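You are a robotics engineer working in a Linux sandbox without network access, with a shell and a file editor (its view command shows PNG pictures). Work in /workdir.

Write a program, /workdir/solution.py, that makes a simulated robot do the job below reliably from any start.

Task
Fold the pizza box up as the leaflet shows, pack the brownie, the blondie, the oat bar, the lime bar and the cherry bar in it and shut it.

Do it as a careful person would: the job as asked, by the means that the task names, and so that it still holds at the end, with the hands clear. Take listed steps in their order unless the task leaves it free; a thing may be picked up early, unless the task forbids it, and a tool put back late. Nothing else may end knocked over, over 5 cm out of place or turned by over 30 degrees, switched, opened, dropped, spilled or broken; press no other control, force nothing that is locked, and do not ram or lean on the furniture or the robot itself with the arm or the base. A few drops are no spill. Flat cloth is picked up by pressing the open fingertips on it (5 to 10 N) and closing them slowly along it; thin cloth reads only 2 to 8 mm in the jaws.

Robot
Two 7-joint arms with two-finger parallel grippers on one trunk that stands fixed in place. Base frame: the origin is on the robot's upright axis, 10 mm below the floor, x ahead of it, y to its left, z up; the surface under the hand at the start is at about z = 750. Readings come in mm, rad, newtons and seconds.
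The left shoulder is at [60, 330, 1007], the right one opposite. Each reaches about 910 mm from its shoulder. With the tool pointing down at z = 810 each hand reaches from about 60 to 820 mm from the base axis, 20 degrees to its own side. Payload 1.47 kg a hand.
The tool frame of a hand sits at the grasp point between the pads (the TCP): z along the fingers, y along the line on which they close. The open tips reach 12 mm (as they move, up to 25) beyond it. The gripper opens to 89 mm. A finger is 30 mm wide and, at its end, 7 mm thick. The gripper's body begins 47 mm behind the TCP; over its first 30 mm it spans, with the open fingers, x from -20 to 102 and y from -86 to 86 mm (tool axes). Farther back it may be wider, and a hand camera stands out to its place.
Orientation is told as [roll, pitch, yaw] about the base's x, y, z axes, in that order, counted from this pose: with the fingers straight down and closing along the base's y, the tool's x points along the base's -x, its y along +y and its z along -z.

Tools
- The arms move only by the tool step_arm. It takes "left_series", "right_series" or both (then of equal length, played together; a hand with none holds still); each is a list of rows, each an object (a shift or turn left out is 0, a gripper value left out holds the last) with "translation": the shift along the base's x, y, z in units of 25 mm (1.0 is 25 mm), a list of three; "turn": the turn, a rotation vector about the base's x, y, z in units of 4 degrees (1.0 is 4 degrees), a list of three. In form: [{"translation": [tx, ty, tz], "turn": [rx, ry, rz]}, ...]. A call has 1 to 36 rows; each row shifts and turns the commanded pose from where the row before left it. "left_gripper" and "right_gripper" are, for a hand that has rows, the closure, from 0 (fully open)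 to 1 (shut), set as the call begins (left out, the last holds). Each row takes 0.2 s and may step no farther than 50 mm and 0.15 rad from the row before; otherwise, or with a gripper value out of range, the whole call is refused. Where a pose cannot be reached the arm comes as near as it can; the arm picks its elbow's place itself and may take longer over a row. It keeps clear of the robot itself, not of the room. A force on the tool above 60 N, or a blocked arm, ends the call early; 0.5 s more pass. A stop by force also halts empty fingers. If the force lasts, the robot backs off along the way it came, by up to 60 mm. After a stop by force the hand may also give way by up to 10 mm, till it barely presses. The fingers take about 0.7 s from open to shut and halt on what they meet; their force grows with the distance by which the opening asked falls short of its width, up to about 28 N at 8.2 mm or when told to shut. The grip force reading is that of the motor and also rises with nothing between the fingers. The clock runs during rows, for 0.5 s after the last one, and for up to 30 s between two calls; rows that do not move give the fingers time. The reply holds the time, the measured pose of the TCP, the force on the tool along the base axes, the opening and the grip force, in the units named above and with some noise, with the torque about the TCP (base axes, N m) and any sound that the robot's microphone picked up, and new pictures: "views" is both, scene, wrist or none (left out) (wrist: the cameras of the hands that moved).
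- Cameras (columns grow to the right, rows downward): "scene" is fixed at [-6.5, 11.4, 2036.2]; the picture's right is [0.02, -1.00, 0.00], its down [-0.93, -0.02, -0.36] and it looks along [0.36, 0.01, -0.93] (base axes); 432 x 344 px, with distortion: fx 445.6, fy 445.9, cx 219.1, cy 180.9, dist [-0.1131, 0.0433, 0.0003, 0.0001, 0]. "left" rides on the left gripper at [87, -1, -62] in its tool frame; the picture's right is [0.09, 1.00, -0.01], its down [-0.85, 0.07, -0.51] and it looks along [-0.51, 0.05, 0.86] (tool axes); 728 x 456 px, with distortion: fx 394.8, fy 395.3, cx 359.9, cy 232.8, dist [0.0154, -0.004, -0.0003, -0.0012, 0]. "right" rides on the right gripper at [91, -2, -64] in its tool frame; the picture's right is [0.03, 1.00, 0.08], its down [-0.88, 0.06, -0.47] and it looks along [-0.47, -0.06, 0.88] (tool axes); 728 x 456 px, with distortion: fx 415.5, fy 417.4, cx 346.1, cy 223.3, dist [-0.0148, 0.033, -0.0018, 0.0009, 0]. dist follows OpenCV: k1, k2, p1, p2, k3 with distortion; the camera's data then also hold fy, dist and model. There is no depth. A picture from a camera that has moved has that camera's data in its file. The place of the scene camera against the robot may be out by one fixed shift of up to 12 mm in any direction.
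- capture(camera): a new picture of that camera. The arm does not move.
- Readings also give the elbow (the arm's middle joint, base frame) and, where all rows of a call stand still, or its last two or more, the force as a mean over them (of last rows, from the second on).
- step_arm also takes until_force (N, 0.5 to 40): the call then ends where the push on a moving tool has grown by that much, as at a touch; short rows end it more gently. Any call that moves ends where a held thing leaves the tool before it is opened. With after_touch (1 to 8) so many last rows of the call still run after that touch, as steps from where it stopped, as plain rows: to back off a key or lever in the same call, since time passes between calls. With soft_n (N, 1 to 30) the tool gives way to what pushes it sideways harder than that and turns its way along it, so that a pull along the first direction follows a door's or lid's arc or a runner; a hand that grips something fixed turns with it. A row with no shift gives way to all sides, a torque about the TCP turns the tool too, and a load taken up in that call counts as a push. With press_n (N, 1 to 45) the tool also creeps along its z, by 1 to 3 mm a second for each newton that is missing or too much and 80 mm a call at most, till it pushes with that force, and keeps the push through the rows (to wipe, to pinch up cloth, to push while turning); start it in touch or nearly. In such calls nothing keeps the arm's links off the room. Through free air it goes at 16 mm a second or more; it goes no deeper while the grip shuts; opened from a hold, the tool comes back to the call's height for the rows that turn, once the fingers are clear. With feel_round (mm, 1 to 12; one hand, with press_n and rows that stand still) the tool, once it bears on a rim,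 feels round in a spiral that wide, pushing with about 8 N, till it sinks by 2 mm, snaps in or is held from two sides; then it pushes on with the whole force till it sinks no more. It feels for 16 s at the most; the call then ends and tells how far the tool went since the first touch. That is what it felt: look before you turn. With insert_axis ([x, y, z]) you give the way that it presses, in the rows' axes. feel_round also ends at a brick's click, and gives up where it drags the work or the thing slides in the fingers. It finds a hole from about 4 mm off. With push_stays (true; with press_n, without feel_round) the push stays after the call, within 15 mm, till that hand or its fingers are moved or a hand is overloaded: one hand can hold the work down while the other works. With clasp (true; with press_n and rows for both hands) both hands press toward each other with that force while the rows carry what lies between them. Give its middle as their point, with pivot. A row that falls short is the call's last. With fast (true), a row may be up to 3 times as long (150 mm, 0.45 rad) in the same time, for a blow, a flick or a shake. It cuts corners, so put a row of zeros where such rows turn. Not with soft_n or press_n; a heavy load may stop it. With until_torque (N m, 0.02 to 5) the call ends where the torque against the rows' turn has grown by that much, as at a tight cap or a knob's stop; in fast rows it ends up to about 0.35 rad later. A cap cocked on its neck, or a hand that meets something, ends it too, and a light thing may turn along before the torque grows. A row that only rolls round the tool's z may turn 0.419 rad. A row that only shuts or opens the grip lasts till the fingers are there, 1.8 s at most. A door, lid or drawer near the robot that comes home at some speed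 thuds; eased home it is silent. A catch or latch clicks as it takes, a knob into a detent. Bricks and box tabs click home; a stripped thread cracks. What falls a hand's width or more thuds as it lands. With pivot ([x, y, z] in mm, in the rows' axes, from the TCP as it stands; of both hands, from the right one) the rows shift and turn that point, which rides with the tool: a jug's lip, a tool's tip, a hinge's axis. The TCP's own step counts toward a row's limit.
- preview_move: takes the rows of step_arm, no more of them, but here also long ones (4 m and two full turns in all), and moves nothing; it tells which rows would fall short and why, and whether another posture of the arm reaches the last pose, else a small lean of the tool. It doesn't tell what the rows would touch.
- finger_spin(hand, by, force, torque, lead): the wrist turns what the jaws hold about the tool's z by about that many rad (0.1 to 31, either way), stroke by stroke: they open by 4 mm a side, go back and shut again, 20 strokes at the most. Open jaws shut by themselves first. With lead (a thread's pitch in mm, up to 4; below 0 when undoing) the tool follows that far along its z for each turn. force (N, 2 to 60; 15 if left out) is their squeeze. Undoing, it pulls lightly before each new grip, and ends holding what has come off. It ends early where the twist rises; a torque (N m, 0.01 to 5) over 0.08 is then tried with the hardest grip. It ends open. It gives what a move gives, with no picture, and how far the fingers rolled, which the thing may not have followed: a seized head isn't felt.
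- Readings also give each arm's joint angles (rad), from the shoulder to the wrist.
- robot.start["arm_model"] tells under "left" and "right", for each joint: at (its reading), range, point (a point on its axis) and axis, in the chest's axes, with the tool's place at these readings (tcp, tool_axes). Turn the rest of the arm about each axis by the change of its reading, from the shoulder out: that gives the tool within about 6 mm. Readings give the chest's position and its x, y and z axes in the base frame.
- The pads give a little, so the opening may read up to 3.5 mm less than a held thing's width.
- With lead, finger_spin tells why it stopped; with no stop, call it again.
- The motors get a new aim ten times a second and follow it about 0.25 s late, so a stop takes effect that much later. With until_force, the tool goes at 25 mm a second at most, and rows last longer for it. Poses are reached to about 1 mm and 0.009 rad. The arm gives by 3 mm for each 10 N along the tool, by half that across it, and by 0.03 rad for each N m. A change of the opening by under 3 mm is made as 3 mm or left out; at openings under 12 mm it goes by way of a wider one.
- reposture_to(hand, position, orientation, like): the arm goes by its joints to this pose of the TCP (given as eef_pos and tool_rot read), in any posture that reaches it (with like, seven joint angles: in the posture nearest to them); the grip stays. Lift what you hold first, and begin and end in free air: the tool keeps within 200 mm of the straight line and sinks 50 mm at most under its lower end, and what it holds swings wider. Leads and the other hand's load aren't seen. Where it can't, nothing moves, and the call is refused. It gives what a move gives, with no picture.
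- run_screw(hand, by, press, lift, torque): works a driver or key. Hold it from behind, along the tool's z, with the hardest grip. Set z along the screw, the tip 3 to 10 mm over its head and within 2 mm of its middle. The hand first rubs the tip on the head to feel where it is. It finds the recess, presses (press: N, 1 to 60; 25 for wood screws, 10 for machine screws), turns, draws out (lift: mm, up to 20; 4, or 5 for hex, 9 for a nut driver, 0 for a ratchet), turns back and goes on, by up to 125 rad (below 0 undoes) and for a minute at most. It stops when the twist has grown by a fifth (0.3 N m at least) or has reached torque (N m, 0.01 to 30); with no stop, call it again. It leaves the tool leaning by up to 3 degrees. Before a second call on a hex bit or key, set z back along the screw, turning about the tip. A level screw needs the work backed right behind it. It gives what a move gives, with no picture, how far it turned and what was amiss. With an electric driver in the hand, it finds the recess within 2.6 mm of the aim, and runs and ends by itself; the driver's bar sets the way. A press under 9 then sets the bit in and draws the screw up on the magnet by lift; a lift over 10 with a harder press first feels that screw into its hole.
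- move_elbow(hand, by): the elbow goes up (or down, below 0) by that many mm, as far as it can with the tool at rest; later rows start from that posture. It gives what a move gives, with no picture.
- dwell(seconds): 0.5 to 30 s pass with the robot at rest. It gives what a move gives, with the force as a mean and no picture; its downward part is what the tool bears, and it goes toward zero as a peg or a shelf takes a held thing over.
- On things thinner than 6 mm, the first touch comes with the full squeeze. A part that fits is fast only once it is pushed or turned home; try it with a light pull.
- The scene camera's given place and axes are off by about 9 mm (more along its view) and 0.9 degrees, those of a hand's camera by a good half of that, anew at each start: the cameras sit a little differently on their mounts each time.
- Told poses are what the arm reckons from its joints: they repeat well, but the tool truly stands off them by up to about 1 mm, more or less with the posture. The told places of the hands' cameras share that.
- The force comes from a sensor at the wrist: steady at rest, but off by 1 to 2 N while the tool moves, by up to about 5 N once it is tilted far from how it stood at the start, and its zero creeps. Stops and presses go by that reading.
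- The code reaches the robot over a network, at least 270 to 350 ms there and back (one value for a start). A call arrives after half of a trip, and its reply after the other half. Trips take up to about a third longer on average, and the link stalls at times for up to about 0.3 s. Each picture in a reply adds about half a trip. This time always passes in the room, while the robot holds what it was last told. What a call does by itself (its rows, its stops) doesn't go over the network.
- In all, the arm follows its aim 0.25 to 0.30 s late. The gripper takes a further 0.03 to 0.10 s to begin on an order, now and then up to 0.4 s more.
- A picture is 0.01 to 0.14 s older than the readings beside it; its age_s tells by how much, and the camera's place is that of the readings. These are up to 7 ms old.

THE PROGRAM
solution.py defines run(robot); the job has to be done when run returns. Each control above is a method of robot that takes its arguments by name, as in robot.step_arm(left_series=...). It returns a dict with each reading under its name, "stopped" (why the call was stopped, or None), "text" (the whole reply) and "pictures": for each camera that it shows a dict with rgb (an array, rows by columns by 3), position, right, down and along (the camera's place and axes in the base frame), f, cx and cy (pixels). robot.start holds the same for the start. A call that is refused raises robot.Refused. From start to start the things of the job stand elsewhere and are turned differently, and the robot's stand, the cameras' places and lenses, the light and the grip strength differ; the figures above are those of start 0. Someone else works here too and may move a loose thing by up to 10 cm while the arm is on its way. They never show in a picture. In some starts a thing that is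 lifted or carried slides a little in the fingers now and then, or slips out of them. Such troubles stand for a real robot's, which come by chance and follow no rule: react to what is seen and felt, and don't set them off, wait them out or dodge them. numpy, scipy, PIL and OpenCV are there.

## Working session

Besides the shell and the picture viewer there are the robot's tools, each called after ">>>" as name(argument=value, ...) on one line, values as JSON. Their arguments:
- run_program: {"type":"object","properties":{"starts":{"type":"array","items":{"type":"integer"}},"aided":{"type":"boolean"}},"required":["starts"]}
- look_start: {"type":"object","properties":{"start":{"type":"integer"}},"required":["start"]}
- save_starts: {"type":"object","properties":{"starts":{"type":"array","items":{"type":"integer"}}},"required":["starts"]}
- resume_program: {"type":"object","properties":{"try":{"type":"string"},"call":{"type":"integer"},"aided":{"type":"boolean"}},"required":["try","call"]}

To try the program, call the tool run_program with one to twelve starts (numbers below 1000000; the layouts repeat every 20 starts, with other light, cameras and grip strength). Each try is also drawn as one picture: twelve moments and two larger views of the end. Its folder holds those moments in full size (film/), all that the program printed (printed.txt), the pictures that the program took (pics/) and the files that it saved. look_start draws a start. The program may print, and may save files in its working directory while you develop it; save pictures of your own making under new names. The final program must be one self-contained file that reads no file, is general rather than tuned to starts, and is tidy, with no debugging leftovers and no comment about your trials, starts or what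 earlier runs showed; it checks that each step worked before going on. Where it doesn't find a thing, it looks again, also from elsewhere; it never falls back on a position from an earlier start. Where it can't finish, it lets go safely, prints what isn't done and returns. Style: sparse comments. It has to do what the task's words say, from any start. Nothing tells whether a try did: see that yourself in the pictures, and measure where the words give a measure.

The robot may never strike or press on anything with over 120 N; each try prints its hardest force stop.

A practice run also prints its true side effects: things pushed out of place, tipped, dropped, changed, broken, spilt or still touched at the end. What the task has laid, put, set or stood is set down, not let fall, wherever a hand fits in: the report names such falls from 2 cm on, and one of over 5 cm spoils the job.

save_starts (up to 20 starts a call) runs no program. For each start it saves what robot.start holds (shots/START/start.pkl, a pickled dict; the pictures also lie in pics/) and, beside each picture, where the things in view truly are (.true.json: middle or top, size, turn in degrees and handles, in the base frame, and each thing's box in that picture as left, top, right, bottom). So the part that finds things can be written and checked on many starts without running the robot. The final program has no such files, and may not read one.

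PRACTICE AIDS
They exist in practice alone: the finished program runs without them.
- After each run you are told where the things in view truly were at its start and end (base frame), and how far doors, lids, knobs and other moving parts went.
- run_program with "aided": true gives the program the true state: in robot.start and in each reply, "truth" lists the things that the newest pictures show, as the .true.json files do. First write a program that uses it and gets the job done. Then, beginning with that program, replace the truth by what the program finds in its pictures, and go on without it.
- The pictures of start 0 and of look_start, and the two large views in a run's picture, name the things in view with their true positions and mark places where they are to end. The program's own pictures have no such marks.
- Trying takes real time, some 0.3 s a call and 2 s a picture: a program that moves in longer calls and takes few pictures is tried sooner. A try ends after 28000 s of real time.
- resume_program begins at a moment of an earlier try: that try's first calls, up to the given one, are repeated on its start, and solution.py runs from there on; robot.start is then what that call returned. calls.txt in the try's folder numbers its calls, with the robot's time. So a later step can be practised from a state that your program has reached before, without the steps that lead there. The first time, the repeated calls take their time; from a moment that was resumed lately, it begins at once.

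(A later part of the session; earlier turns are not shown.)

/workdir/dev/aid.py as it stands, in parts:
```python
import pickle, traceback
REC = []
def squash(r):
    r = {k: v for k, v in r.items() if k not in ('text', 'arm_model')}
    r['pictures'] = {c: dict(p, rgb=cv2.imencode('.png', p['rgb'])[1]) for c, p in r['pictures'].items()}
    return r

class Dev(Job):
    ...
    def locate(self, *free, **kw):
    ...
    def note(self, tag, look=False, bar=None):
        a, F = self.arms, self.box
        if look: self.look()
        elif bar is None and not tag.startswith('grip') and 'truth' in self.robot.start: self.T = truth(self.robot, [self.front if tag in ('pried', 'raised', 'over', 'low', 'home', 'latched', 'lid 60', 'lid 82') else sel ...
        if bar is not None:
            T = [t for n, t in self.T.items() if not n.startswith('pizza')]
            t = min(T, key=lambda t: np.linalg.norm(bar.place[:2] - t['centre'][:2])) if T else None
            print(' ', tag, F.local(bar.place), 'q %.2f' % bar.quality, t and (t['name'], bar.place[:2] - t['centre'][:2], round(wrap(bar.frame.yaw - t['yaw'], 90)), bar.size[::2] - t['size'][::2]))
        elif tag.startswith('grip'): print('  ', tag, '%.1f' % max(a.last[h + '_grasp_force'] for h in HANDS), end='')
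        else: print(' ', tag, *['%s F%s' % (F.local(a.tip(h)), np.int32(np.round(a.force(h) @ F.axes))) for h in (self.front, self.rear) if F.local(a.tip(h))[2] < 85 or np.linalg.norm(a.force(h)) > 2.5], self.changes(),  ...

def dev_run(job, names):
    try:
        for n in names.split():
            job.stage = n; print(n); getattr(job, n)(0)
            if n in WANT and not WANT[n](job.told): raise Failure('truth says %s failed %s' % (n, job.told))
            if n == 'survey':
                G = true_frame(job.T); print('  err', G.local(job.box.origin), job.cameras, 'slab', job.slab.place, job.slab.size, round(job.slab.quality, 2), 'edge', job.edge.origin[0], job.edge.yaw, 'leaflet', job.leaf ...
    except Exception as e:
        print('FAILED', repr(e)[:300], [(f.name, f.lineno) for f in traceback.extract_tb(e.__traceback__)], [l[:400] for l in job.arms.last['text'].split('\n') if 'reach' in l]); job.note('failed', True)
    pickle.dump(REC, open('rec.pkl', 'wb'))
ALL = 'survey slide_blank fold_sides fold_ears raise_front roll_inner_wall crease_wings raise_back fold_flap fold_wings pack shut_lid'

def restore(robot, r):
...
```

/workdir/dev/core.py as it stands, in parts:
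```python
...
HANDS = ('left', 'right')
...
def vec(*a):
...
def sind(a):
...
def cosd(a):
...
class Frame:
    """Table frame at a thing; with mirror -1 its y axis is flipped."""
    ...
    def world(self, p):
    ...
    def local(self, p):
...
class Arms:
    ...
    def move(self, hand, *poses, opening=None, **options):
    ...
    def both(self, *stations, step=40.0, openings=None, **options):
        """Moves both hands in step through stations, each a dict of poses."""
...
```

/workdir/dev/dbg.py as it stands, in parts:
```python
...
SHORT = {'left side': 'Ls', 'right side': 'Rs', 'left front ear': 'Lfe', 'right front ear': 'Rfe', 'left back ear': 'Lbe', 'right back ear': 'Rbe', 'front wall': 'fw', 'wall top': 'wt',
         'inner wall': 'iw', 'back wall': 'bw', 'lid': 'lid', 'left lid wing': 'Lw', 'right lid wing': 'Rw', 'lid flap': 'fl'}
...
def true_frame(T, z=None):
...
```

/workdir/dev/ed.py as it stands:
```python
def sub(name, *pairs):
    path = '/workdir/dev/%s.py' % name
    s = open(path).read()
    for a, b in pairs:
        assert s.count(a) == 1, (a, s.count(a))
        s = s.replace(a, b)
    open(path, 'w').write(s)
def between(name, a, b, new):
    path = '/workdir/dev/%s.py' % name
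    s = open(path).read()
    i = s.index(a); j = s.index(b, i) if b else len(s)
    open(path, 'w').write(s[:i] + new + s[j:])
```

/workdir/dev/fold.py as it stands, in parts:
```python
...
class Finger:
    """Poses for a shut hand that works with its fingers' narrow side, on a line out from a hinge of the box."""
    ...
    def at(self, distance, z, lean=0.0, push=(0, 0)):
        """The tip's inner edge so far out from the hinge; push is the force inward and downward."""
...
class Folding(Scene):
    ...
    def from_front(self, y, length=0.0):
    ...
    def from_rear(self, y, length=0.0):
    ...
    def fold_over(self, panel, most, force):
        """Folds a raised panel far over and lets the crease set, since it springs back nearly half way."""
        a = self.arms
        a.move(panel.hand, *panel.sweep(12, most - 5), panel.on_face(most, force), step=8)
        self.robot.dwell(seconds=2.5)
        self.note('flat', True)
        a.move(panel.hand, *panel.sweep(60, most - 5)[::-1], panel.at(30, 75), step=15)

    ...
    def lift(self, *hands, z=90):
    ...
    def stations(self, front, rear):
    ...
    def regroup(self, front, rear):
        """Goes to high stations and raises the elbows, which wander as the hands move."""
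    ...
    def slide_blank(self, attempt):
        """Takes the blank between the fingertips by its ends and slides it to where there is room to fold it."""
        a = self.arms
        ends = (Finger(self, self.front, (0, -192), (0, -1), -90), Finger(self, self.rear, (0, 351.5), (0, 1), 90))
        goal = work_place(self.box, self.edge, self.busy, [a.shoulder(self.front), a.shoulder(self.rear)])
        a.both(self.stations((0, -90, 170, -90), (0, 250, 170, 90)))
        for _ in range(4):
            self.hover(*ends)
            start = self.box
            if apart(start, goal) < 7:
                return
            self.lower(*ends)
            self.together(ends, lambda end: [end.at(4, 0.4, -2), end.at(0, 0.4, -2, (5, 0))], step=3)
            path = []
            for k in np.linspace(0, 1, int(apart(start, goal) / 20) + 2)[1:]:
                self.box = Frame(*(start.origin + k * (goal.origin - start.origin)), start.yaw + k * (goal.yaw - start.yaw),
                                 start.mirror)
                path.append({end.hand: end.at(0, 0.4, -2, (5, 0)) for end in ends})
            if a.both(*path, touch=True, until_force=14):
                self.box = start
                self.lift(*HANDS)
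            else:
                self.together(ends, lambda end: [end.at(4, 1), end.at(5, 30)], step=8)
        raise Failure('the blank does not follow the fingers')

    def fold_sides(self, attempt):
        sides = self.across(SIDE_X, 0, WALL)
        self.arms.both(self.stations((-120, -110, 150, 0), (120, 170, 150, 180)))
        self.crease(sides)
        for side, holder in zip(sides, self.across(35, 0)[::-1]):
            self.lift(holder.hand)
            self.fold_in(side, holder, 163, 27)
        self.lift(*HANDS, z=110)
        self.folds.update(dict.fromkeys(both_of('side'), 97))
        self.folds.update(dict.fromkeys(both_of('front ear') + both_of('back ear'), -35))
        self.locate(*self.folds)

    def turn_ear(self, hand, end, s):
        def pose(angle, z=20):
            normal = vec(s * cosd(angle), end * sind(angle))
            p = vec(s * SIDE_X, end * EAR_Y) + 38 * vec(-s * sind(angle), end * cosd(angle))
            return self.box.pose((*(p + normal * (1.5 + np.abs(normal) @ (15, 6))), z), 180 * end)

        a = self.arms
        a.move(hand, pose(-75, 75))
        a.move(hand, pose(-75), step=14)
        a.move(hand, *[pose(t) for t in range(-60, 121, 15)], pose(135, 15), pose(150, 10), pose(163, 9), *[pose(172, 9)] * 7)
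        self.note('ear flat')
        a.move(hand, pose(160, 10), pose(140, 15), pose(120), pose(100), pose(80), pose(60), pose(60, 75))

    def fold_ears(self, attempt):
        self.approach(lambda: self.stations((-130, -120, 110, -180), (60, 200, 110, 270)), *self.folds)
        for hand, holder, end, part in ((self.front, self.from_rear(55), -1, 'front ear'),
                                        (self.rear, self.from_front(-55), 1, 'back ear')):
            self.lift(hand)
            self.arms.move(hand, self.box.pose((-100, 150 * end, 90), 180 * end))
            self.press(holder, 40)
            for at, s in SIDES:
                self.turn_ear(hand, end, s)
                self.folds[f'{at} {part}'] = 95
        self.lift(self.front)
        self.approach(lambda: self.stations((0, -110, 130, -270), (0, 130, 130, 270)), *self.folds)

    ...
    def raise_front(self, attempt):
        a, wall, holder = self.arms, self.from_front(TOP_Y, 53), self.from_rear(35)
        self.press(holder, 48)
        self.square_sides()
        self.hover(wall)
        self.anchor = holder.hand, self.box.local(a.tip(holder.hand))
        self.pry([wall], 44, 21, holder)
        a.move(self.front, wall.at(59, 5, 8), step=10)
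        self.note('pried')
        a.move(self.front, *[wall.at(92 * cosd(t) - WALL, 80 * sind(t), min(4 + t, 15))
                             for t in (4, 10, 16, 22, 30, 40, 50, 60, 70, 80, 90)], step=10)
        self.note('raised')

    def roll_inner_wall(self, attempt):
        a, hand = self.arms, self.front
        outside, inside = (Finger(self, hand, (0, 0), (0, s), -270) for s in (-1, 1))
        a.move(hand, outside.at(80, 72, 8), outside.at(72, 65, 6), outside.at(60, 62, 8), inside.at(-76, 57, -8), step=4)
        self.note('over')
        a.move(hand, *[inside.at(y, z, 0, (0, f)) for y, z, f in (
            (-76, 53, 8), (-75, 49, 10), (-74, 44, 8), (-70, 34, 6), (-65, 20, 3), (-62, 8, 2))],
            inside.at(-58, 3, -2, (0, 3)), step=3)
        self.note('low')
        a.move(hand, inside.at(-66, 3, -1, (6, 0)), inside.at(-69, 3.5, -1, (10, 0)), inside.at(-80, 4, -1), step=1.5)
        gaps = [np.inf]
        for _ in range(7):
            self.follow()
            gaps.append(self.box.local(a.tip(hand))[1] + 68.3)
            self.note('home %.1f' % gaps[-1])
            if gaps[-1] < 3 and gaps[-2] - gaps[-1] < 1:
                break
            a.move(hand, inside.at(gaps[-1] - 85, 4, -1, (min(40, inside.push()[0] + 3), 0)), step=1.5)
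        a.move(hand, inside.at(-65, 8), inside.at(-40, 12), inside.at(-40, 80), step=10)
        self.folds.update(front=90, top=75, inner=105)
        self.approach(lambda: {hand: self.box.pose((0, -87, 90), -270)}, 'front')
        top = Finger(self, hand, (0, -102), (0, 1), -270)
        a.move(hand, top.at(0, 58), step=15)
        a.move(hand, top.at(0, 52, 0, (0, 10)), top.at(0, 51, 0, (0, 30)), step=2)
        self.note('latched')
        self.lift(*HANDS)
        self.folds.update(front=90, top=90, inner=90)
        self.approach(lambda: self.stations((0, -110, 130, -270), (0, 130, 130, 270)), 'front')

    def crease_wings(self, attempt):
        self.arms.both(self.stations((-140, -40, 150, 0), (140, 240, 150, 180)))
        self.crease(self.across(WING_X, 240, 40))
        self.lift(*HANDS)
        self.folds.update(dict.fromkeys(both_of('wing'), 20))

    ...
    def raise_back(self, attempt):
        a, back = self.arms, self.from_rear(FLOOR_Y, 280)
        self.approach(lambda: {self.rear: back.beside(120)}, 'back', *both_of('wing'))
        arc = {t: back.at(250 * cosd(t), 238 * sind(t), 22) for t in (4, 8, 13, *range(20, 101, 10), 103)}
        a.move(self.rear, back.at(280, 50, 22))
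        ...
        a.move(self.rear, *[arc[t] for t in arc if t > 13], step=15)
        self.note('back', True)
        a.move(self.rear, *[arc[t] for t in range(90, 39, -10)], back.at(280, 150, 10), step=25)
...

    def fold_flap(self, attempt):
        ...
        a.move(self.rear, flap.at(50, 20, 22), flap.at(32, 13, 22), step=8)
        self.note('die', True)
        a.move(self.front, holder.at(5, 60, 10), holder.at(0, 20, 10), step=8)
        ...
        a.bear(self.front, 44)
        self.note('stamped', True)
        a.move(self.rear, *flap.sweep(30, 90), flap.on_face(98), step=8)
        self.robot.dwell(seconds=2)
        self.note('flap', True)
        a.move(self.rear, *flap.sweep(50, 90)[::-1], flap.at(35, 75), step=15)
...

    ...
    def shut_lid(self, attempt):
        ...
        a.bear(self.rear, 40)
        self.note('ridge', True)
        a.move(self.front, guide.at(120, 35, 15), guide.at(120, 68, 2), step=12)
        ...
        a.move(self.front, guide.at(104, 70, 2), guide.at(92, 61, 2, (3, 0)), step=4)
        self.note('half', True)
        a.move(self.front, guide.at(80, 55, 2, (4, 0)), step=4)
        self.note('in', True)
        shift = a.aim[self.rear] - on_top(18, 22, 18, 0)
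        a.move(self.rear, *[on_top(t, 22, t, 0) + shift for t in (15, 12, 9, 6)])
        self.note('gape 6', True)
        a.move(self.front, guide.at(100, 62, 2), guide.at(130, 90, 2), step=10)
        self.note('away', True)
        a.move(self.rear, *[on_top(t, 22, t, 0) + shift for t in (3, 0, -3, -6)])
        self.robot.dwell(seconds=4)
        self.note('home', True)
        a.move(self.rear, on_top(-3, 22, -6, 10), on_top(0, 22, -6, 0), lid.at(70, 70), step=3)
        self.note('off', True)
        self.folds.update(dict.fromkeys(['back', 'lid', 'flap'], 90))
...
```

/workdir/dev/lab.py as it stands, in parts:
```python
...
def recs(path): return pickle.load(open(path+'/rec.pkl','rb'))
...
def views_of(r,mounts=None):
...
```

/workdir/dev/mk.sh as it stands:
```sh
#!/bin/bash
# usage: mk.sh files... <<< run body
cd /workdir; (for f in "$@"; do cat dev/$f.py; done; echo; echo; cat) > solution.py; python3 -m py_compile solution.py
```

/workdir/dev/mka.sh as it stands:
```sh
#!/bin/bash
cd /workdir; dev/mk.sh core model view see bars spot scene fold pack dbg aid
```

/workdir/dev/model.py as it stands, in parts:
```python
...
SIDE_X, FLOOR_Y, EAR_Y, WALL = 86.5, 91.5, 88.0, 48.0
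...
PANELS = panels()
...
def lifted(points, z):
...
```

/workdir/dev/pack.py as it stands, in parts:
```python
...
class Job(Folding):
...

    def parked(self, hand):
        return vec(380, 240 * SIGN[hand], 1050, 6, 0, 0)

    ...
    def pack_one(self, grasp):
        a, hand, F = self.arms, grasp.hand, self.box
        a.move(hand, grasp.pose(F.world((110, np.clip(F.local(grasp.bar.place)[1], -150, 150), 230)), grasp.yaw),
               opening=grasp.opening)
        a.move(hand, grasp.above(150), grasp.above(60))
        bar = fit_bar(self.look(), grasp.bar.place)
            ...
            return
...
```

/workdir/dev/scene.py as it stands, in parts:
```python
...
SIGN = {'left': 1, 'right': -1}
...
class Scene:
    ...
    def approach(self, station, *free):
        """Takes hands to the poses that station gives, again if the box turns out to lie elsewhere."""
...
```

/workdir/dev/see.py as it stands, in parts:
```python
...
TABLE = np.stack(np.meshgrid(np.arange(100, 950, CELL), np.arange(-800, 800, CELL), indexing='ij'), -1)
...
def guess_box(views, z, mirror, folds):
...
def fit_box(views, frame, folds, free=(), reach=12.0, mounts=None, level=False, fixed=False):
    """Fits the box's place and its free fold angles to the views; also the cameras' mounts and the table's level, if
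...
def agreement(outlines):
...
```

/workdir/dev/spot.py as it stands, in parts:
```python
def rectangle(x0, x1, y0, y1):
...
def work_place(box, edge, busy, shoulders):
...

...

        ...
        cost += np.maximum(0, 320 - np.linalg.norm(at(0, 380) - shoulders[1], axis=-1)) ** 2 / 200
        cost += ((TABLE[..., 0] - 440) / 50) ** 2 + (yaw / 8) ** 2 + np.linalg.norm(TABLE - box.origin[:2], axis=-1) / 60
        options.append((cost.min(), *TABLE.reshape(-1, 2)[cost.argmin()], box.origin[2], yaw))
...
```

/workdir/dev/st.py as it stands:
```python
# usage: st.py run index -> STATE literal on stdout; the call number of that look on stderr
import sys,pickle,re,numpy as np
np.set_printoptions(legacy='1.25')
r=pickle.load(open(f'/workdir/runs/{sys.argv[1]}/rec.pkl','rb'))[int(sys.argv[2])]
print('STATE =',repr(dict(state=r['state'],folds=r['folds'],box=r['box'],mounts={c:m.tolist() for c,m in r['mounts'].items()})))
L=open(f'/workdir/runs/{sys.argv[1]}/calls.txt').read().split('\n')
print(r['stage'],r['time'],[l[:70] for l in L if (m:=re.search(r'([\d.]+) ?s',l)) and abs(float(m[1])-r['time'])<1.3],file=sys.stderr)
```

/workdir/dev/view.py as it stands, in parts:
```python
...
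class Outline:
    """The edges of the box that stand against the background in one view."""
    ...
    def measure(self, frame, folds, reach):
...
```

View /workdir/v/a.png

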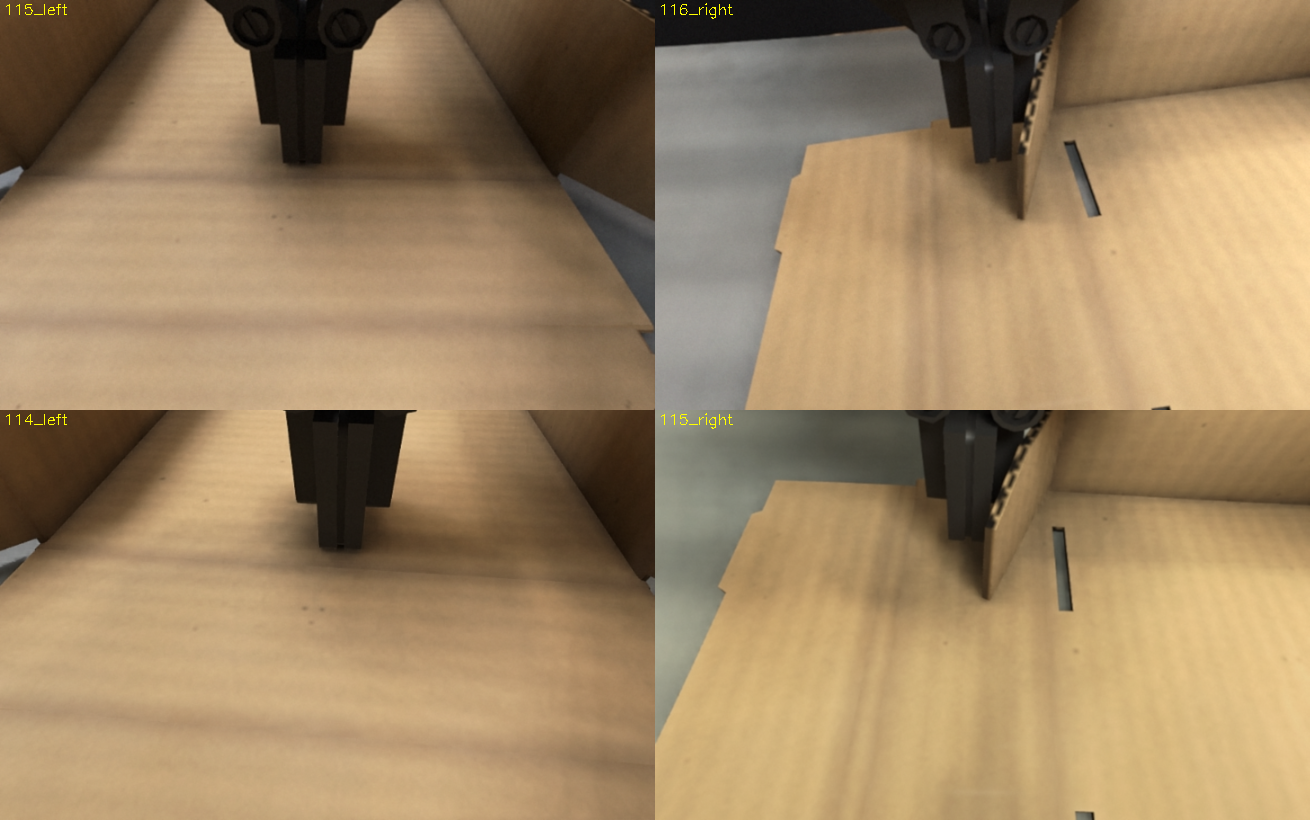

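```bash
cd /workdir && grep -h -A9 "^roll_inner" runs/08[1-3]_start21/printed.txt | cut -c1-150 | tail -10; python3 - <<'EOF'
exec(open('/workdir/dev/ed.py').read())
sub('fold',
 ("a.both(self.stations((0, -90, 170, -90), (0, 250, 170, 90)))","self.regroup((0, -90, 170, -90), (0, 250, 170, 90))"),
 ("self.arms.both(self.stations((-120, -110, 150, 0), (120, 170, 150, 180)))","self.regroup((-120, -110, 150, 0), (120, 170, 150, 180))"),
 ("        self.approach(lambda: self.stations((-130, -120, 110, -180), (60, 200, 110, 270)), *self.folds)",
  "        self.regroup((-130, -120, 130, -180), (60, 200, 130, 270))\n        self.locate(*self.folds)"),
 ("        self.approach(lambda: self.stations((0, -110, 130, -270), (0, 130, 130, 270)), *self.folds)",
  "        self.regroup((0, -110, 130, -270), (0, 130, 130, 270))\n        self.locate(*self.folds)"),
 ("self.arms.both(self.stations((-140, -40, 150, 0), (140, 240, 150, 180)))","self.regroup((-140, 40, 150, 0), (140, 280, 150, 180))"),
 ("        self.robot.dwell(seconds=2.5)\n        self.note('flat', True)","        self.robot.dwell(seconds=3.5)\n        self.note('flat')"),
 ("self.note('back', True)","self.note('back')"),("self.note('die', True)","self.note('die')"),("self.note('stamped', True)","self.note('stamped')"),
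 ("self.note('flap', True)","self.note('flap')"),("self.note('half', True)","self.note('half')"),
 ("self.note('in', True)","self.note('in')"),("self.note('gape 6', True)","self.note('gape 6')"),("self.note('away', True)","self.note('away')"),
 ("self.note('home', True)","self.note('home')"),("self.note('off', True)","self.note('off')"),("self.note('ridge', True)","self.note('ridge')"),
 ("self.from_rear(55), -1","self.from_rear(65), -1"),("self.from_front(-55), 1","self.from_front(-65), 1"),
 ("""            self.lift(hand)
            self.arms.move(hand, self.box.pose((-100, 150 * end, 90), 180 * end))
""","""            self.lift(hand)
            self.arms.move(hand, self.box.pose((-100, 170 * end, 90), 225 * end))
"""))
between('fold',"    def turn_ear(","    def fold_ears(",'''    def turn_ear(self, hand, end, s):
        def pose(angle, z=9):
            normal = vec(s * cosd(angle), end * sind(angle))
            p = vec(s * SIDE_X, end * EAR_Y) + 40 * vec(-s * sind(angle), end * cosd(angle))
            return self.box.pose((*(p + 16.5 * normal), z), end * np.clip(90 + s * (angle - 90), 12, 225))

        a = self.arms
        a.move(hand, pose(-70, 75))
        a.move(hand, pose(-70, 20), step=14)
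        a.move(hand, pose(-50, 16), *[pose(t) for t in range(-30, 166, 15)], *[pose(172)] * 9)
        self.note('ear flat')
        a.move(hand, *[pose(t) for t in range(165, 74, -15)], pose(70, 75))

''')
between('fold',"        a.move(self.front, *[wall.at(92 * cosd(t)","        self.note('low')",'''        a.move(self.front, *[wall.at(92 * cosd(t) - WALL, 80 * sind(t), min(4 + t, 15))
                             for t in (4, 10, 16, 22, 30, 40, 50, 60, 70)], step=10)
        self.note('raised')

    def roll_inner_wall(self, attempt):
        a, hand = self.arms, self.front
        outside, inside = (Finger(self, hand, (0, 0), (0, s), -270) for s in (-1, 1))
        a.move(hand, *[outside.at(y, z, 5, (4, 0)) for y, z in ((121, 60), (119, 36), (110, 39), (101, 42), (92.5, 43))], step=6)
        self.note('raised')
        a.move(hand, outside.at(93, 63, 2), outside.at(88, 65, 0, (3, 2)), step=5)
        self.note('over')
        a.move(hand, outside.at(84, 64, 0, (9, 7)), outside.at(79.5, 61, 0, (7, 10)), step=2)
        self.note('over')
        a.move(hand, outside.at(76, 56, 0, (3, 14)), step=2)
        self.note('over')
        a.move(hand, *[outside.at(74, 51, 0, (3, 34))] * 6, step=2)
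        self.note('over')
        a.move(hand, outside.at(72, 53, 0, (3, 10)), inside.at(-80, 53, 0, (-3, 8)), step=5)
        self.note('over')
        a.move(hand, *[inside.at(y, z, 0, (0, f)) for y, z, f in (
            (-76, 52, 8), (-75, 49, 10), (-74, 44, 8), (-70, 34, 6), (-65, 20, 3), (-62, 8, 2))],
            inside.at(-58, 3, -2, (0, 3)), step=3)
''')
sub('fold',("self.note('home %.1f' % gaps[-1])","self.note('home')"))
sub('pack',
 ("""        a.move(hand, grasp.pose(F.world((110, np.clip(F.local(grasp.bar.place)[1], -150, 150), 230)), grasp.yaw),
               opening=grasp.opening)
""","""        idle = HANDS[hand == 'left']
        a.move(idle, self.parked(idle, 390 if idle == 'right' else 340))
        a.move(hand, grasp.pose(F.world((110, np.clip(F.local(grasp.bar.place)[1], -150, 150), 230)), grasp.yaw),
               opening=grasp.opening)
"""),
 ("""    def parked(self, hand):
        return vec(380, 240 * SIGN[hand], 1050, 6, 0, 0)""","""    def parked(self, hand, aside=240):
        return vec(380, aside * SIGN[hand], 1050, 6, 0, 0)"""))
sub('spot',("        cost += ((TABLE[..., 0] - 440)","        cost += np.maximum(0, np.abs(at(0, 550)[..., 1]) - 510) ** 2 / 100\n        cost += ((TABLE[..., 0] - 440)"))
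sub('aid',("REC = []\n","""REC = []
say = print
LOG = open('log.txt', 'w')
def print(*a, **k): say(*a, **k, file=LOG, flush=True)
"""),
 ("'latched', 'lid 60', 'lid 82')","'latched', 'half', 'in', 'gape 6', 'away')"),
 ("        print('FAILED', repr(e)[:300]","        say('FAILED in', job.stage, repr(e)[:200]); print('FAILED', repr(e)[:300]"),
 ("crease_wings raise_back","crease_wings crease_back raise_back"))
EOF
python3 dev/t_place.py | sed 's/edge.*near/near/;s/from.*to//' 
(python3 dev/st.py 097_start6 9; cat <<'EOF'
def run(robot):
    dev_run(restore(robot, STATE), ALL[ALL.index('fold_ears'):])
EOF
) | dev/mka.sh
```

```text
roll_inner_wall
  over [  0.4 -61.6  59.6] F[-1 -1  3] [-1.  53.2  4.2] F[ 0  0 44] Lfe=100 Rfe=100 fw=91 wt=46 iw=33 
  low [ -0.6 -43.1   3.2] F[-1  2  3] [-1.  53.2  4.2] F[ 0 -1 44] Lfe=90 Rfe=90 fw=88 wt=97 iw=54 
  home 7.6 [ -0.4 -60.7   3.4] F[ 0  8 -2] [-1.2 50.3  4.2] F[ 1 -6 41] wt=75 iw=95 
  home 3.3 [ -0.7 -65.    3.2] F[0 9 0] [-1.2 50.3  4.2] F[ 1 -6 40] wt=70 iw=106 
  home -0.5 [ -0.8 -68.8   2.8] F[-1  9  1] [-1.2 50.3  4.2] F[ 1 -7 40] wt=74 
  home -0.7 [ -0.7 -69.    2.7] F[-1 15  1] [-1.2 50.3  4.5] F[  1 -11  38]  
  L2 t=319 ok 0.53 moved 9.2 err [-0.5  0.4] -0.3 wt=78 iw=101
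  L3 t=322 ok 0.54 moved 1.6 err [-1.3  0.2] -0.4 
  latched [  0.9 -85.9  49.8] F[-7 -3 38] [-0.6 49.9  4.1] F[ 2  0 42] fw=91 wt=93 iw=86 ['heard: click, click']
 0  [372.  -8.] -16 near: flap 417 front 277 ear 288 side 399 far: 617 638 597 539
 1  [ 372. -112.] 2 near: flap 305 front 319 ear 212 side 264 far: 505 479 639 475
 2  [440. -36.] 8 near: flap 327 front 417 ear 315 side 354 far: 594 550 635 490
 3  [388. -16.] -16 near: flap 433 front 289 ear 291 side 399 far: 620 637 615 556
 4  [420. -44.] 2 near: flap 346 front 374 ear 288 side 347 far: 588 560 633 504
 5  [396. -56.] 0 near: flap 336 front 341 ear 261 side 328 far: 568 548 624 493
 6  [424. -40.] 2 near: flap 350 front 379 ear 294 side 353 far: 594 565 634 507
 7  [468. -32.] -2 near: flap 421 front 409 ear 333 side 395 far: 636 606 672 570
 8  [380. -36.] -2 near: flap 333 front 322 ear 261 side 341 far: 579 569 602 484
 9  [372. -92.] -2 near: flap 327 front 305 ear 220 side 289 far: 529 513 632 490
10  [428. -36.] 4 near: flap 341 front 391 ear 301 side 354 far: 595 562 631 500
11  [352. -32.] -4 near: flap 318 front 289 ear 245 side 337 far: 570 571 581 466
12  [380.  40.] 4 near: flap 346 front 314 ear 258 side 343 far: 579 572 608 495
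13  [404. -40.] 0 near: flap 344 front 352 ear 277 side 346 far: 586 566 621 498
14  [396. -28.] 4 near: flap 310 front 361 ear 279 side 343 far: 584 559 601 467
15  [408. -68.] 4 near: flap 322 front 366 ear 267 side 317 far: 558 525 634 486
16  [400. -28.] -12 near: flap 419 front 309 ear 285 side 383 far: 613 618 627 552
17  [492. -60.] 4 near: flap 405 front 450 ear 345 side 379 far: 618 567 698 567
18  [444. -24.] 10 near: flap 318 front 431 ear 327 side 362 far: 601 554 628 482
19  [468. -28.] 6 near: flap 368 front 439 ear 341 side 382 far: 622 577 657 528fold_sides 154.9 ['77 154.9 s step_arm', '78 155.3 s capture', '79 155.8 s capture']
```

```bash
cd /workdir && sed -i 's|- 510) \*\* 2 / 100|- 505) ** 2 / 350|' dev/spot.py && python3 dev/t_place.py | sed 's/edge.*//;s/from.*to//' | tr '\n' ';'
cat > dev/res.sh <<'EOF'
#!/bin/bash
# usage: res.sh RUN look first_stage [last_stage]
cd /workdir
(python3 dev/st.py $1 $2; cat <<EOT
def run(robot):
    S = ALL.split()
    dev_run(restore(robot, STATE), ' '.join(S[S.index('$3'):S.index('${4:-shut_lid}') + 1]))
EOT
) | dev/mka.sh
EOF
chmod +x dev/res.sh; dev/res.sh 097_start6 9 fold_ears
```

```text
 0  [380.   4.] -6 ; 1  [ 372. -112.] 2 ; 2  [440. -36.] 8 ; 3  [388.  28.] 0 ; 4  [420. -44.] 2 ; 5  [396. -56.] 0 ; 6  [424. -40.] 2 ; 7  [468. -28.] -2 ; 8  [380. -36.] -2 ; 9  [372. -92.] -2 ;10  [428. -36.] 4 ;11  [352. -32.] -4 ;12  [380.  40.] 4 ;13  [404. -40.] 0 ;14  [396. -28.] 4 ;15  [408. -68.] 4 ;16  [400. -20.] -6 ;17  [492. -60.] 4 ;18  [448. -24.] 8 ;19  [468. -16.] 6 ;fold_sides 154.9 ['77 154.9 s step_arm', '78 155.3 s capture', '79 155.8 s capture']
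```

>>> resume_program(try="097_start6", call=77, aided=true)

```text
start 6: the program ran to its end; ended at 564 s after 201 calls; force stops 0; side effects: bake box lid is still touched; picture: runs/098_start6/film.png
truly, at the start (base frame, mm): pizza box middle [460.0, -27.0, 734.0], turned 0.0 degrees; brownie middle [668.0, -16.0, 755.0], turned -3.0 degrees; pizza box inside top [460.0, -25.0, 736.0], turned 0.0 degrees; blondie middle [692.0, -168.0, 755.0], turned 16.0 degrees; oat bar middle [666.0, 146.0, 755.0], turned 142.0 degrees; lime bar middle [681.0, 62.0, 756.0], turned 172.0 degrees; cherry bar middle [694.0, -77.0, 756.0], turned 20.0 degrees; pizza box right lid wing middle [563.0, 202.0, 734.0], turned to 0.0 degrees (shut 90.0, open 0.0); pizza box lid middle [462.0, 199.0, 734.0], turned to 0.0 degrees (shut 90.0, open 0.0); pizza box right back ear middle [572.0, 87.0, 734.0], turned to 0.0 degrees (shut 90.0, open 0.0); pizza box back wall middle [461.0, 89.0, 734.0], turned to -0.0 degrees (shut 90.0, open 0.0); pizza box lid flap middle [463.0, 305.0, 734.0], turned to 0.0 degrees (shut 90.0, open 0.0); pizza box left lid wing middle [362.0, 203.0, 734.0], turned to 0.0 degrees (shut 90.0, open 0.0); pizza box inner wall middle [459.0, -197.0, 734.0], turned to 0.0 degrees (shut 90.0, open 0.0); pizza box left back ear middle [351.0, 89.0, 734.0], turned to 0.0 degrees (shut 90.0, open 0.0); pizza box wall top middle [459.0, -170.0, 734.0], turned to -0.0 degrees (shut 90.0, open 0.0)
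truly, at the end (base frame, mm): pizza box middle [428.0, -18.0, 757.0], turned 0.0 degrees; brownie middle [668.0, -16.0, 755.0], turned -3.0 degrees; pizza box inside top [428.0, -16.0, 758.0], turned 0.0 degrees; blondie middle [692.0, -168.0, 755.0], turned 16.0 degrees; oat bar middle [666.0, 146.0, 755.0], turned 142.0 degrees; lime bar middle [681.0, 62.0, 756.0], turned 172.0 degrees; cherry bar middle [694.0, -77.0, 756.0], turned 20.0 degrees; pizza box lid middle [429.0, 206.0, 734.0], turned to 4.2 degrees (shut 90.0, open 0.0); pizza box right lid wing middle [529.0, 208.0, 740.0], turned to 18.8 degrees (shut 90.0, open 0.0); pizza box left lid wing middle [351.0, 209.0, 752.0], turned to 100.9 degrees (shut 90.0, open 0.0); pizza box lid flap middle [429.0, 303.0, 750.0], turned to 54.2 degrees (shut 90.0, open 0.0); pizza box back wall middle [429.0, 95.0, 736.0], turned to 8.0 degrees (shut 90.0, open 0.0); pizza box right back ear middle [487.0, 70.0, 762.0], turned to 95.5 degrees (shut 90.0, open 0.0); pizza box left back ear middle [369.0, 69.0, 762.0], turned to 99.2 degrees (shut 90.0, open 0.0); pizza box right side middle [514.0, -14.0, 781.0], turned to 91.5 degrees (shut 90.0, open 0.0); pizza box left side middle [342.0, -13.0, 781.0], turned to 91.5 degrees (shut 90.0, open 0.0)
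truly, parts that move: pizza box right lid wing turns from 90 (shut) to 0 (open) degrees: 0 at the start, 0 to 44.7 on the way, 18.8 at the end; pizza box lid turns from 90 (shut) to 0 (open) degrees: 0 at the start, -0.3 to 26.6 on the way, 4.2 at the end; pizza box right back ear turns from 90 (shut) to 0 (open) degrees: 0 at the start, -78.9 to 171.5 on the way, 95.5 at the end; pizza box back wall turns from 90 (shut) to 0 (open) degrees: -0 at the start, -0.2 to 81.9 on the way, 8 at the end; pizza box lid flap turns from 90 (shut) to 0 (open) degrees: 0 at the start, 0 to 98.2 on the way, 54.2 at the end; pizza box left lid wing turns from 90 (shut) to 0 (open) degrees: 0 at the start, 0 to 172 on the way, 100.9 at the end; pizza box inner wall turns from 90 (shut) to 0 (open) degrees: 0 at the start, 0 to 110.1 on the way, 89.5 at the end; pizza box left back ear turns from 90 (shut) to 0 (open) degrees: 0 at the start, -78.9 to 172 on the way, 99.2 at the end
FAILED in fold_wings Failure('a pose is out of reach')
```

```bash
cd /workdir && cut -c1-200 runs/098_start6/log.txt | sed 's/  */ /g'
```

```text
fold_ears
 L0 t=163 ok 0.77 moved 2.3 err [-1. 0.] 0.0 Ls=94 Lfe=-44 Rbe=-43
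 ear flat [-64.1 -50.7 8.5] F[ 2 -1 0] [-2.8 81.2 4.3] F[-1 -2 37] Ls=84 Rs=93 Lfe=172 Lbe=-44 
 ear flat [ 65.2 -50.5 7.8] F[0 0 0] [-2.8 81.2 4.3] F[-1 -2 37] Rs=88 Lfe=100 Rfe=171 
 ear flat [ -0.1 -81.7 4.1] F[-3 2 40] [-64.2 50.9 9.5] F[2 1 0] Rfe=96 Lbe=172 
 ear flat [ -0. -81.7 4.1] F[-3 2 40] [65.4 49.8 9.2] F[0 1 0] Rbe=172 
 L1 t=275 ok 0.80 moved 1.0 err [-1.1 1. ] 0.1 Lbe=100 Rbe=96
raise_front
 L2 t=295 ok 0.81 moved 2.2 err [-0.4 -0.1] -0.0 Ls=92 Rs=92
 edge [ 0.5 -207.2 0.3] F[ 1 -4 2] [-1.5 51.8 4.2] F[-3 -1 46] 
 loaded [ 0.3 -207. 0.3] F[ 0 -19 3] [-1.6 51.9 4.1] F[-1 10 45] 
 pry [ 0.6 -188.9 37.3] F[ 0 -11 8] [-1.6 51.9 4.1] F[-1 10 45] wt=15 iw=38 
 released [ 0.1 -212.5 14. ] F[0 0 0] [-1.6 51.8 4.2] F[-2 0 47] wt=3 iw=17 
 pried [ 0.6 -213.8 2.8] F[0 0 0] [-1.6 51.8 4.2] F[-2 0 47] 
 raised [ -0.3 -137.4 71.3] F[ 0 -2 1] [-1.6 51.8 4.2] F[-1 0 46] fw=50 wt=13 iw=33 
roll_inner_wall
 raised [ -0.5 -106.9 40.9] F[ 0 -3 0] [-1.5 51.8 4.2] F[-1 0 46] fw=91 wt=4 iw=18 
 over [ -1.1 -102.2 63.8] F[ 0 -3 1] [-1.5 51.8 4.2] F[-2 0 46] wt=6 
 over [ -1.3 -93.8 59.8] F[ 0 -7 8] [-1.6 51.9 4.2] F[-1 0 46] Lfe=112 Rfe=111 wt=31 iw=32 
 over [ -1.4 -90.6 54.3] F[ 1 -3 10] [-1.6 51.9 4.2] F[-1 0 46] wt=55 
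 over [ -1.4 -88.5 50.3] F[-1 -3 33] [-1.6 51.9 4.2] F[-1 0 46] Rfe=110 wt=86 iw=12 
 over [ -1. -64.1 52. ] F[ 0 -1 5] [-1.6 52. 4.2] F[-1 0 46] Lfe=104 Rfe=103 wt=74 iw=18 
 low [ -0.8 -43.1 2.9] F[0 2 3] [-1.5 52. 4.2] F[-1 0 46] Lfe=90 Rfe=90 fw=88 wt=91 iw=56 
 home [ -1.1 -53.9 4.2] F[ 2 18 -4] [-1.6 51.8 4.2] F[-1 -1 46] wt=90 iw=72 
 home [ -1.1 -55.7 3.9] F[-2 20 3] [-1.6 51.8 4. ] F[-1 -1 46] wt=86 iw=78 
 home [ -1.2 -56.7 4.2] F[-2 24 2] [-1.6 51.8 4. ] F[-1 -2 45] wt=83 iw=82 
 home [ -1. -58.4 3.9] F[-2 27 2] [-1.6 51.8 4.3] F[-1 -3 45] wt=80 iw=88 
 home [ -1. -61. 3.8] F[-2 28 4] [-1.6 51.8 4.3] F[ 0 -3 44] wt=75 iw=96 
 home [ -1.3 -63.1 3.7] F[-2 30 4] [-1.6 51.8 4.2] F[ 0 -4 44] wt=71 iw=102 
 home [ -0.6 -70. 2.6] F[-2 27 3] [-1.6 51.8 4.2] F[ 0 -5 44] fw=90 iw=110 
 L3 t=370 ok 0.54 moved 2.1 err [-2.2 1.5] -0.2 iw=106
 latched [ -0.9 -86.7 50.1] F[ 0 1 28] [-1.8 55.4 4.2] F[ 1 -2 44] wt=90 iw=90 ['heard: click, click']
 L4 t=381 ok 0.57 moved 4.1 err [-2.3 1.4] -0.3 
crease_wings
 L5 t=396 ok 0.68 moved 2.4 err [-0.8 1.2] 0.1 
 edge [-137.7 240.3 0. ] F[-6 0 3] [136.5 240.5 -0.1] F[7 2 2] 
 loaded [-137.8 240.4 0.1] F[-39 -1 2] [136. 240. 0.1] F[40 2 4] 
 pry [-116.5 240.4 34.4] F[-16 0 22] [124.8 240. 26.3] F[26 2 16] Lw=125 Rw=21 
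 released [-141.6 240.2 14.4] F[0 0 0] [142.4 238.9 14. ] F[1 1 0] Lw=68 Rw=19 
crease_back
 L6 t=430 ok 0.55 moved 7.9 err [0.8 1.6] 0.2 
 wing up [ 22.5 -46.2 2.9] F[-2 1 42] lid=23 
raise_back
 L7 t=458 ok 0.60 moved 0.7 err [0.7 1.6] 0.3 bw=5 lid=7
 back [ 22.7 -46.3 2.9] F[-1 1 41] bw=82 lid=27 fl=2 
 lid down [ 22.8 -46.4 2.9] F[-2 1 41] [ 0.4 289.1 34.4] F[1 1 0] lid=6 
fold_flap
 L8 t=492 ok 0.50 moved 7.2 err [-3.9 0.1] -0.6 bw=4
 die [ 0.8 359. 7. ] F[1 1 0] 
 stamped [ -1.3 191.5 4.1] F[-1 1 38] [ 0.5 360.3 6.3] F[1 4 0] lid=4 fl=28 
 flap [ -1.3 191.5 4.1] F[-1 0 38] [ 0.2 325.1 29.4] F[0 4 0] fl=98 
fold_wings
 L9 t=532 ok 0.61 moved 5.0 err [ 3.4 -1.7] 0.3 bw=8 lid=7 fl=54
 flat [-66.2 239.6 4.5] F[-1 -1 9] [ 43.8 239.9 4.1] F[-5 1 44] lid=4 Lw=172 
FAILED Failure('a pose is out of reach') [('dev_run', 1351), ('fold_wings', 1069), ('fold_in', 860), ('press', 810), ('move', 138), ('both', 163), ('play', 134)] ['right hand out of reach, approached 
 failed [ 43.9 239.8 4.1] F[-5 1 44] Lw=101 
```

```bash
cd /workdir
cat >> dev/see.py <<'EOF'


def evidence(views, frame, folds):
    """How many more points of the box's outline lie on an edge than off one."""
    outlines = [Outline(view, frame, folds) for view in views]
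    for outline in outlines:
        outline.measure(frame, folds, 3.0)
    return sum(2 * o.sharp.sum() - len(o.sharp) for o in outlines)


def track_box(views, frame, folds, free=()):
    """Fits the box near frame, or anywhere if it fits badly there. Returns the frame, the folds and the agreement."""
    *near, outlines = fit_box(views, frame, folds, free)
    if agreement(outlines) < 0.62:
        *far, others = fit_box(views, guess_box(views, frame.origin[2], frame.mirror, folds), folds, free, reach=25)
        if agreement(others) > agreement(outlines) + 0.08:
            return *far, agreement(others)
    return *near, agreement(outlines)


def likeliest(views, frame, folds, options):
    """The folds, changed by the option that the views bear out best."""
    def merit(option):
        return evidence(views, frame, {**folds, **option}) - sum(abs(v - folds.get(k, 0)) for k, v in option.items()) / 25

    return {**folds, **max(options, key=merit)}
EOF
cat > dev/t_gauge.py <<'EOF'
exec(open('/workdir/dev/lab.py').read())
from multiprocessing import Pool
def true_folds(told,mirror):
    L,R=('near','far')[::mirror]
    m={'Ls':L+' side','Rs':R+' side','Lfe':L+' front ear','Rfe':R+' front ear','Lbe':L+' back ear','Rbe':R+' back ear','fw':'front','wt':'top','iw':'inner','bw':'back','lid':'lid','Lw':L+' wing','Rw':R+' wing','fl':'flap'}
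    return {m[k]:v for k,v in told.items()}
def looks(run):
    told={}
    for i,r in enumerate(recs('/workdir/runs/'+run)):
        told.update({s:r['T']['pizza box '+n]['now'] for n,s in SHORT.items() if 'pizza box '+n in r['T']})
        if r['box'] and 'free' in r and r['stage']!='survey':
            G=true_frame(r['T'],r['box'][2])
            if G: yield run,i,r,G,{**r['folds'],**true_folds(told,r['box'][4])}
def apart(a,b):
    c=lifted(rectangle(-135,135,-190,350),0); return np.linalg.norm(a.world(c)-b.world(c),axis=1).max()
def one(x):
    run,i,r,G,folds=x; views=views_of(r); t0=time.time()
    F,f,ok=track_box(views,G,folds)
    out='%s %d %s ok%.2f'%(run[:3]+run[9:],i,r['stage'][:10],ok)
    part={'fold_sides':['side','ear'],'fold_ears':['side','ear'],'crease_wings':['wing'],'crease_back':['wing','back'],'raise_back':['wing','back'],'fold_flap':['flap','back'],'fold_wings':['wing','flap']}.get(r['stage'],[])
    for n in PANELS:
        if any(n.endswith(p) for p in part):
            t=folds.get(n,0); res=[]
            for wrong in (0,95) if n!='back' else (0,40):
                res.append(likeliest(views,F,{**folds,n:wrong},[{n:a} for a in (range(-50 if 'ear' in n else 0,111,5) if n!='back' else np.arange(0,60,1.5))])[n])
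            if max(abs(v-t) for v in res)>8: out+=' %s %d:%d/%d'%(''.join(w[0] for w in n.split()),t,*res)
    rng=np.random.default_rng(i); bad=[]
    for d in (20,50,100):
        a=rng.uniform(0,360); H=Frame(*(G.origin+vec(d*cosd(a),d*sind(a),0)),G.yaw+rng.uniform(-5,5),G.mirror)
        K,_,k=track_box(views,H,folds)
        if apart(K,G)>6: bad.append('%d:%.2f'%(d,k))
    return out+(' LOST '+' '.join(bad) if bad else '')
if __name__=='__main__':
    L=[x for run in sys.argv[1:] for x in looks(run)]
    t0=time.time()
    with Pool(4) as p:
        for l in p.map(one,L): print(l)
    print((time.time()-t0)*4/len(L))
EOF
OMP_NUM_THREADS=1 python3 dev/t_gauge.py 097_start5 097_start12 097_start17 098_start6 095_start21
```

```text
0975 4 slide_blan ok0.85
0975 5 slide_blan ok0.85
0975 6 fold_sides ok0.94
0975 9 fold_sides ok0.71 nfe -43:25/95
0975 10 fold_ears ok0.71 nbe -43:35/35 ffe -44:20/20 fbe -44:35/110
0975 11 fold_ears ok0.55 nfe 96:55/95 nbe 94:20/20 fs 94:85/85 ffe 95:40/45 fbe 95:35/35
0975 12 raise_fron ok0.82
0975 13 raise_fron ok0.82
0975 14 roll_inner ok0.62
0975 15 roll_inner ok0.68
09712 4 slide_blan ok0.84
09712 5 slide_blan ok0.85
09712 6 fold_sides ok0.89
09712 9 fold_sides ok0.73 nfe -43:-45/100 nbe -43:-45/100
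09712 10 fold_ears ok0.79 ffe -43:15/15
09712 11 fold_ears ok0.47 ns 94:85/85 nfe 95:40/40 nbe 96:35/35 fs 94:85/85 ffe 94:40/40 fbe 95:35/35
09712 12 raise_fron ok0.83
09712 13 roll_inner ok0.70 LOST 50:0.22 100:0.22
09712 14 roll_inner ok0.79
09717 4 slide_blan ok0.84
09717 5 slide_blan ok0.83
09717 6 fold_sides ok0.97
09717 9 fold_sides ok0.67
09717 10 fold_ears ok0.67 nfe -43:65/65 nbe -43:40/40 ffe -43:10/95
09717 11 fold_ears ok0.44 ns 93:85/85 nfe 96:20/20 nbe 96:35/35 ffe 94:40/80 fbe 94:50/65
09717 12 raise_fron ok0.78
09717 13 roll_inner ok0.57
09717 14 roll_inner ok0.73
0986 0 fold_ears ok0.70 fs 97:85/85 ffe -35:0/0 fbe -43:15/20
0986 1 fold_ears ok0.58 ns 93:85/85 nfe 99:60/60 nbe 99:35/85 fs 97:85/85 ffe 95:40/40 fbe 95:20/30
0986 2 raise_fron ok0.81
0986 3 roll_inner ok0.54 LOST 50:0.31 100:0.13
0986 4 roll_inner ok0.60
0986 5 crease_win ok0.70
0986 6 crease_bac ok0.57 nw 0:70/70
0986 7 raise_back ok0.60 nw 0:65/65
0986 8 fold_flap ok0.85
0986 9 fold_wings ok0.68 nw 67:60/95
09521 0 fold_flap ok0.91
09521 4 fold_wings ok0.84
09521 7 fold_wings ok0.69
09521 8 shut_lid ok0.65
09521 17 shut_lid ok0.61
19.16672087824622
```

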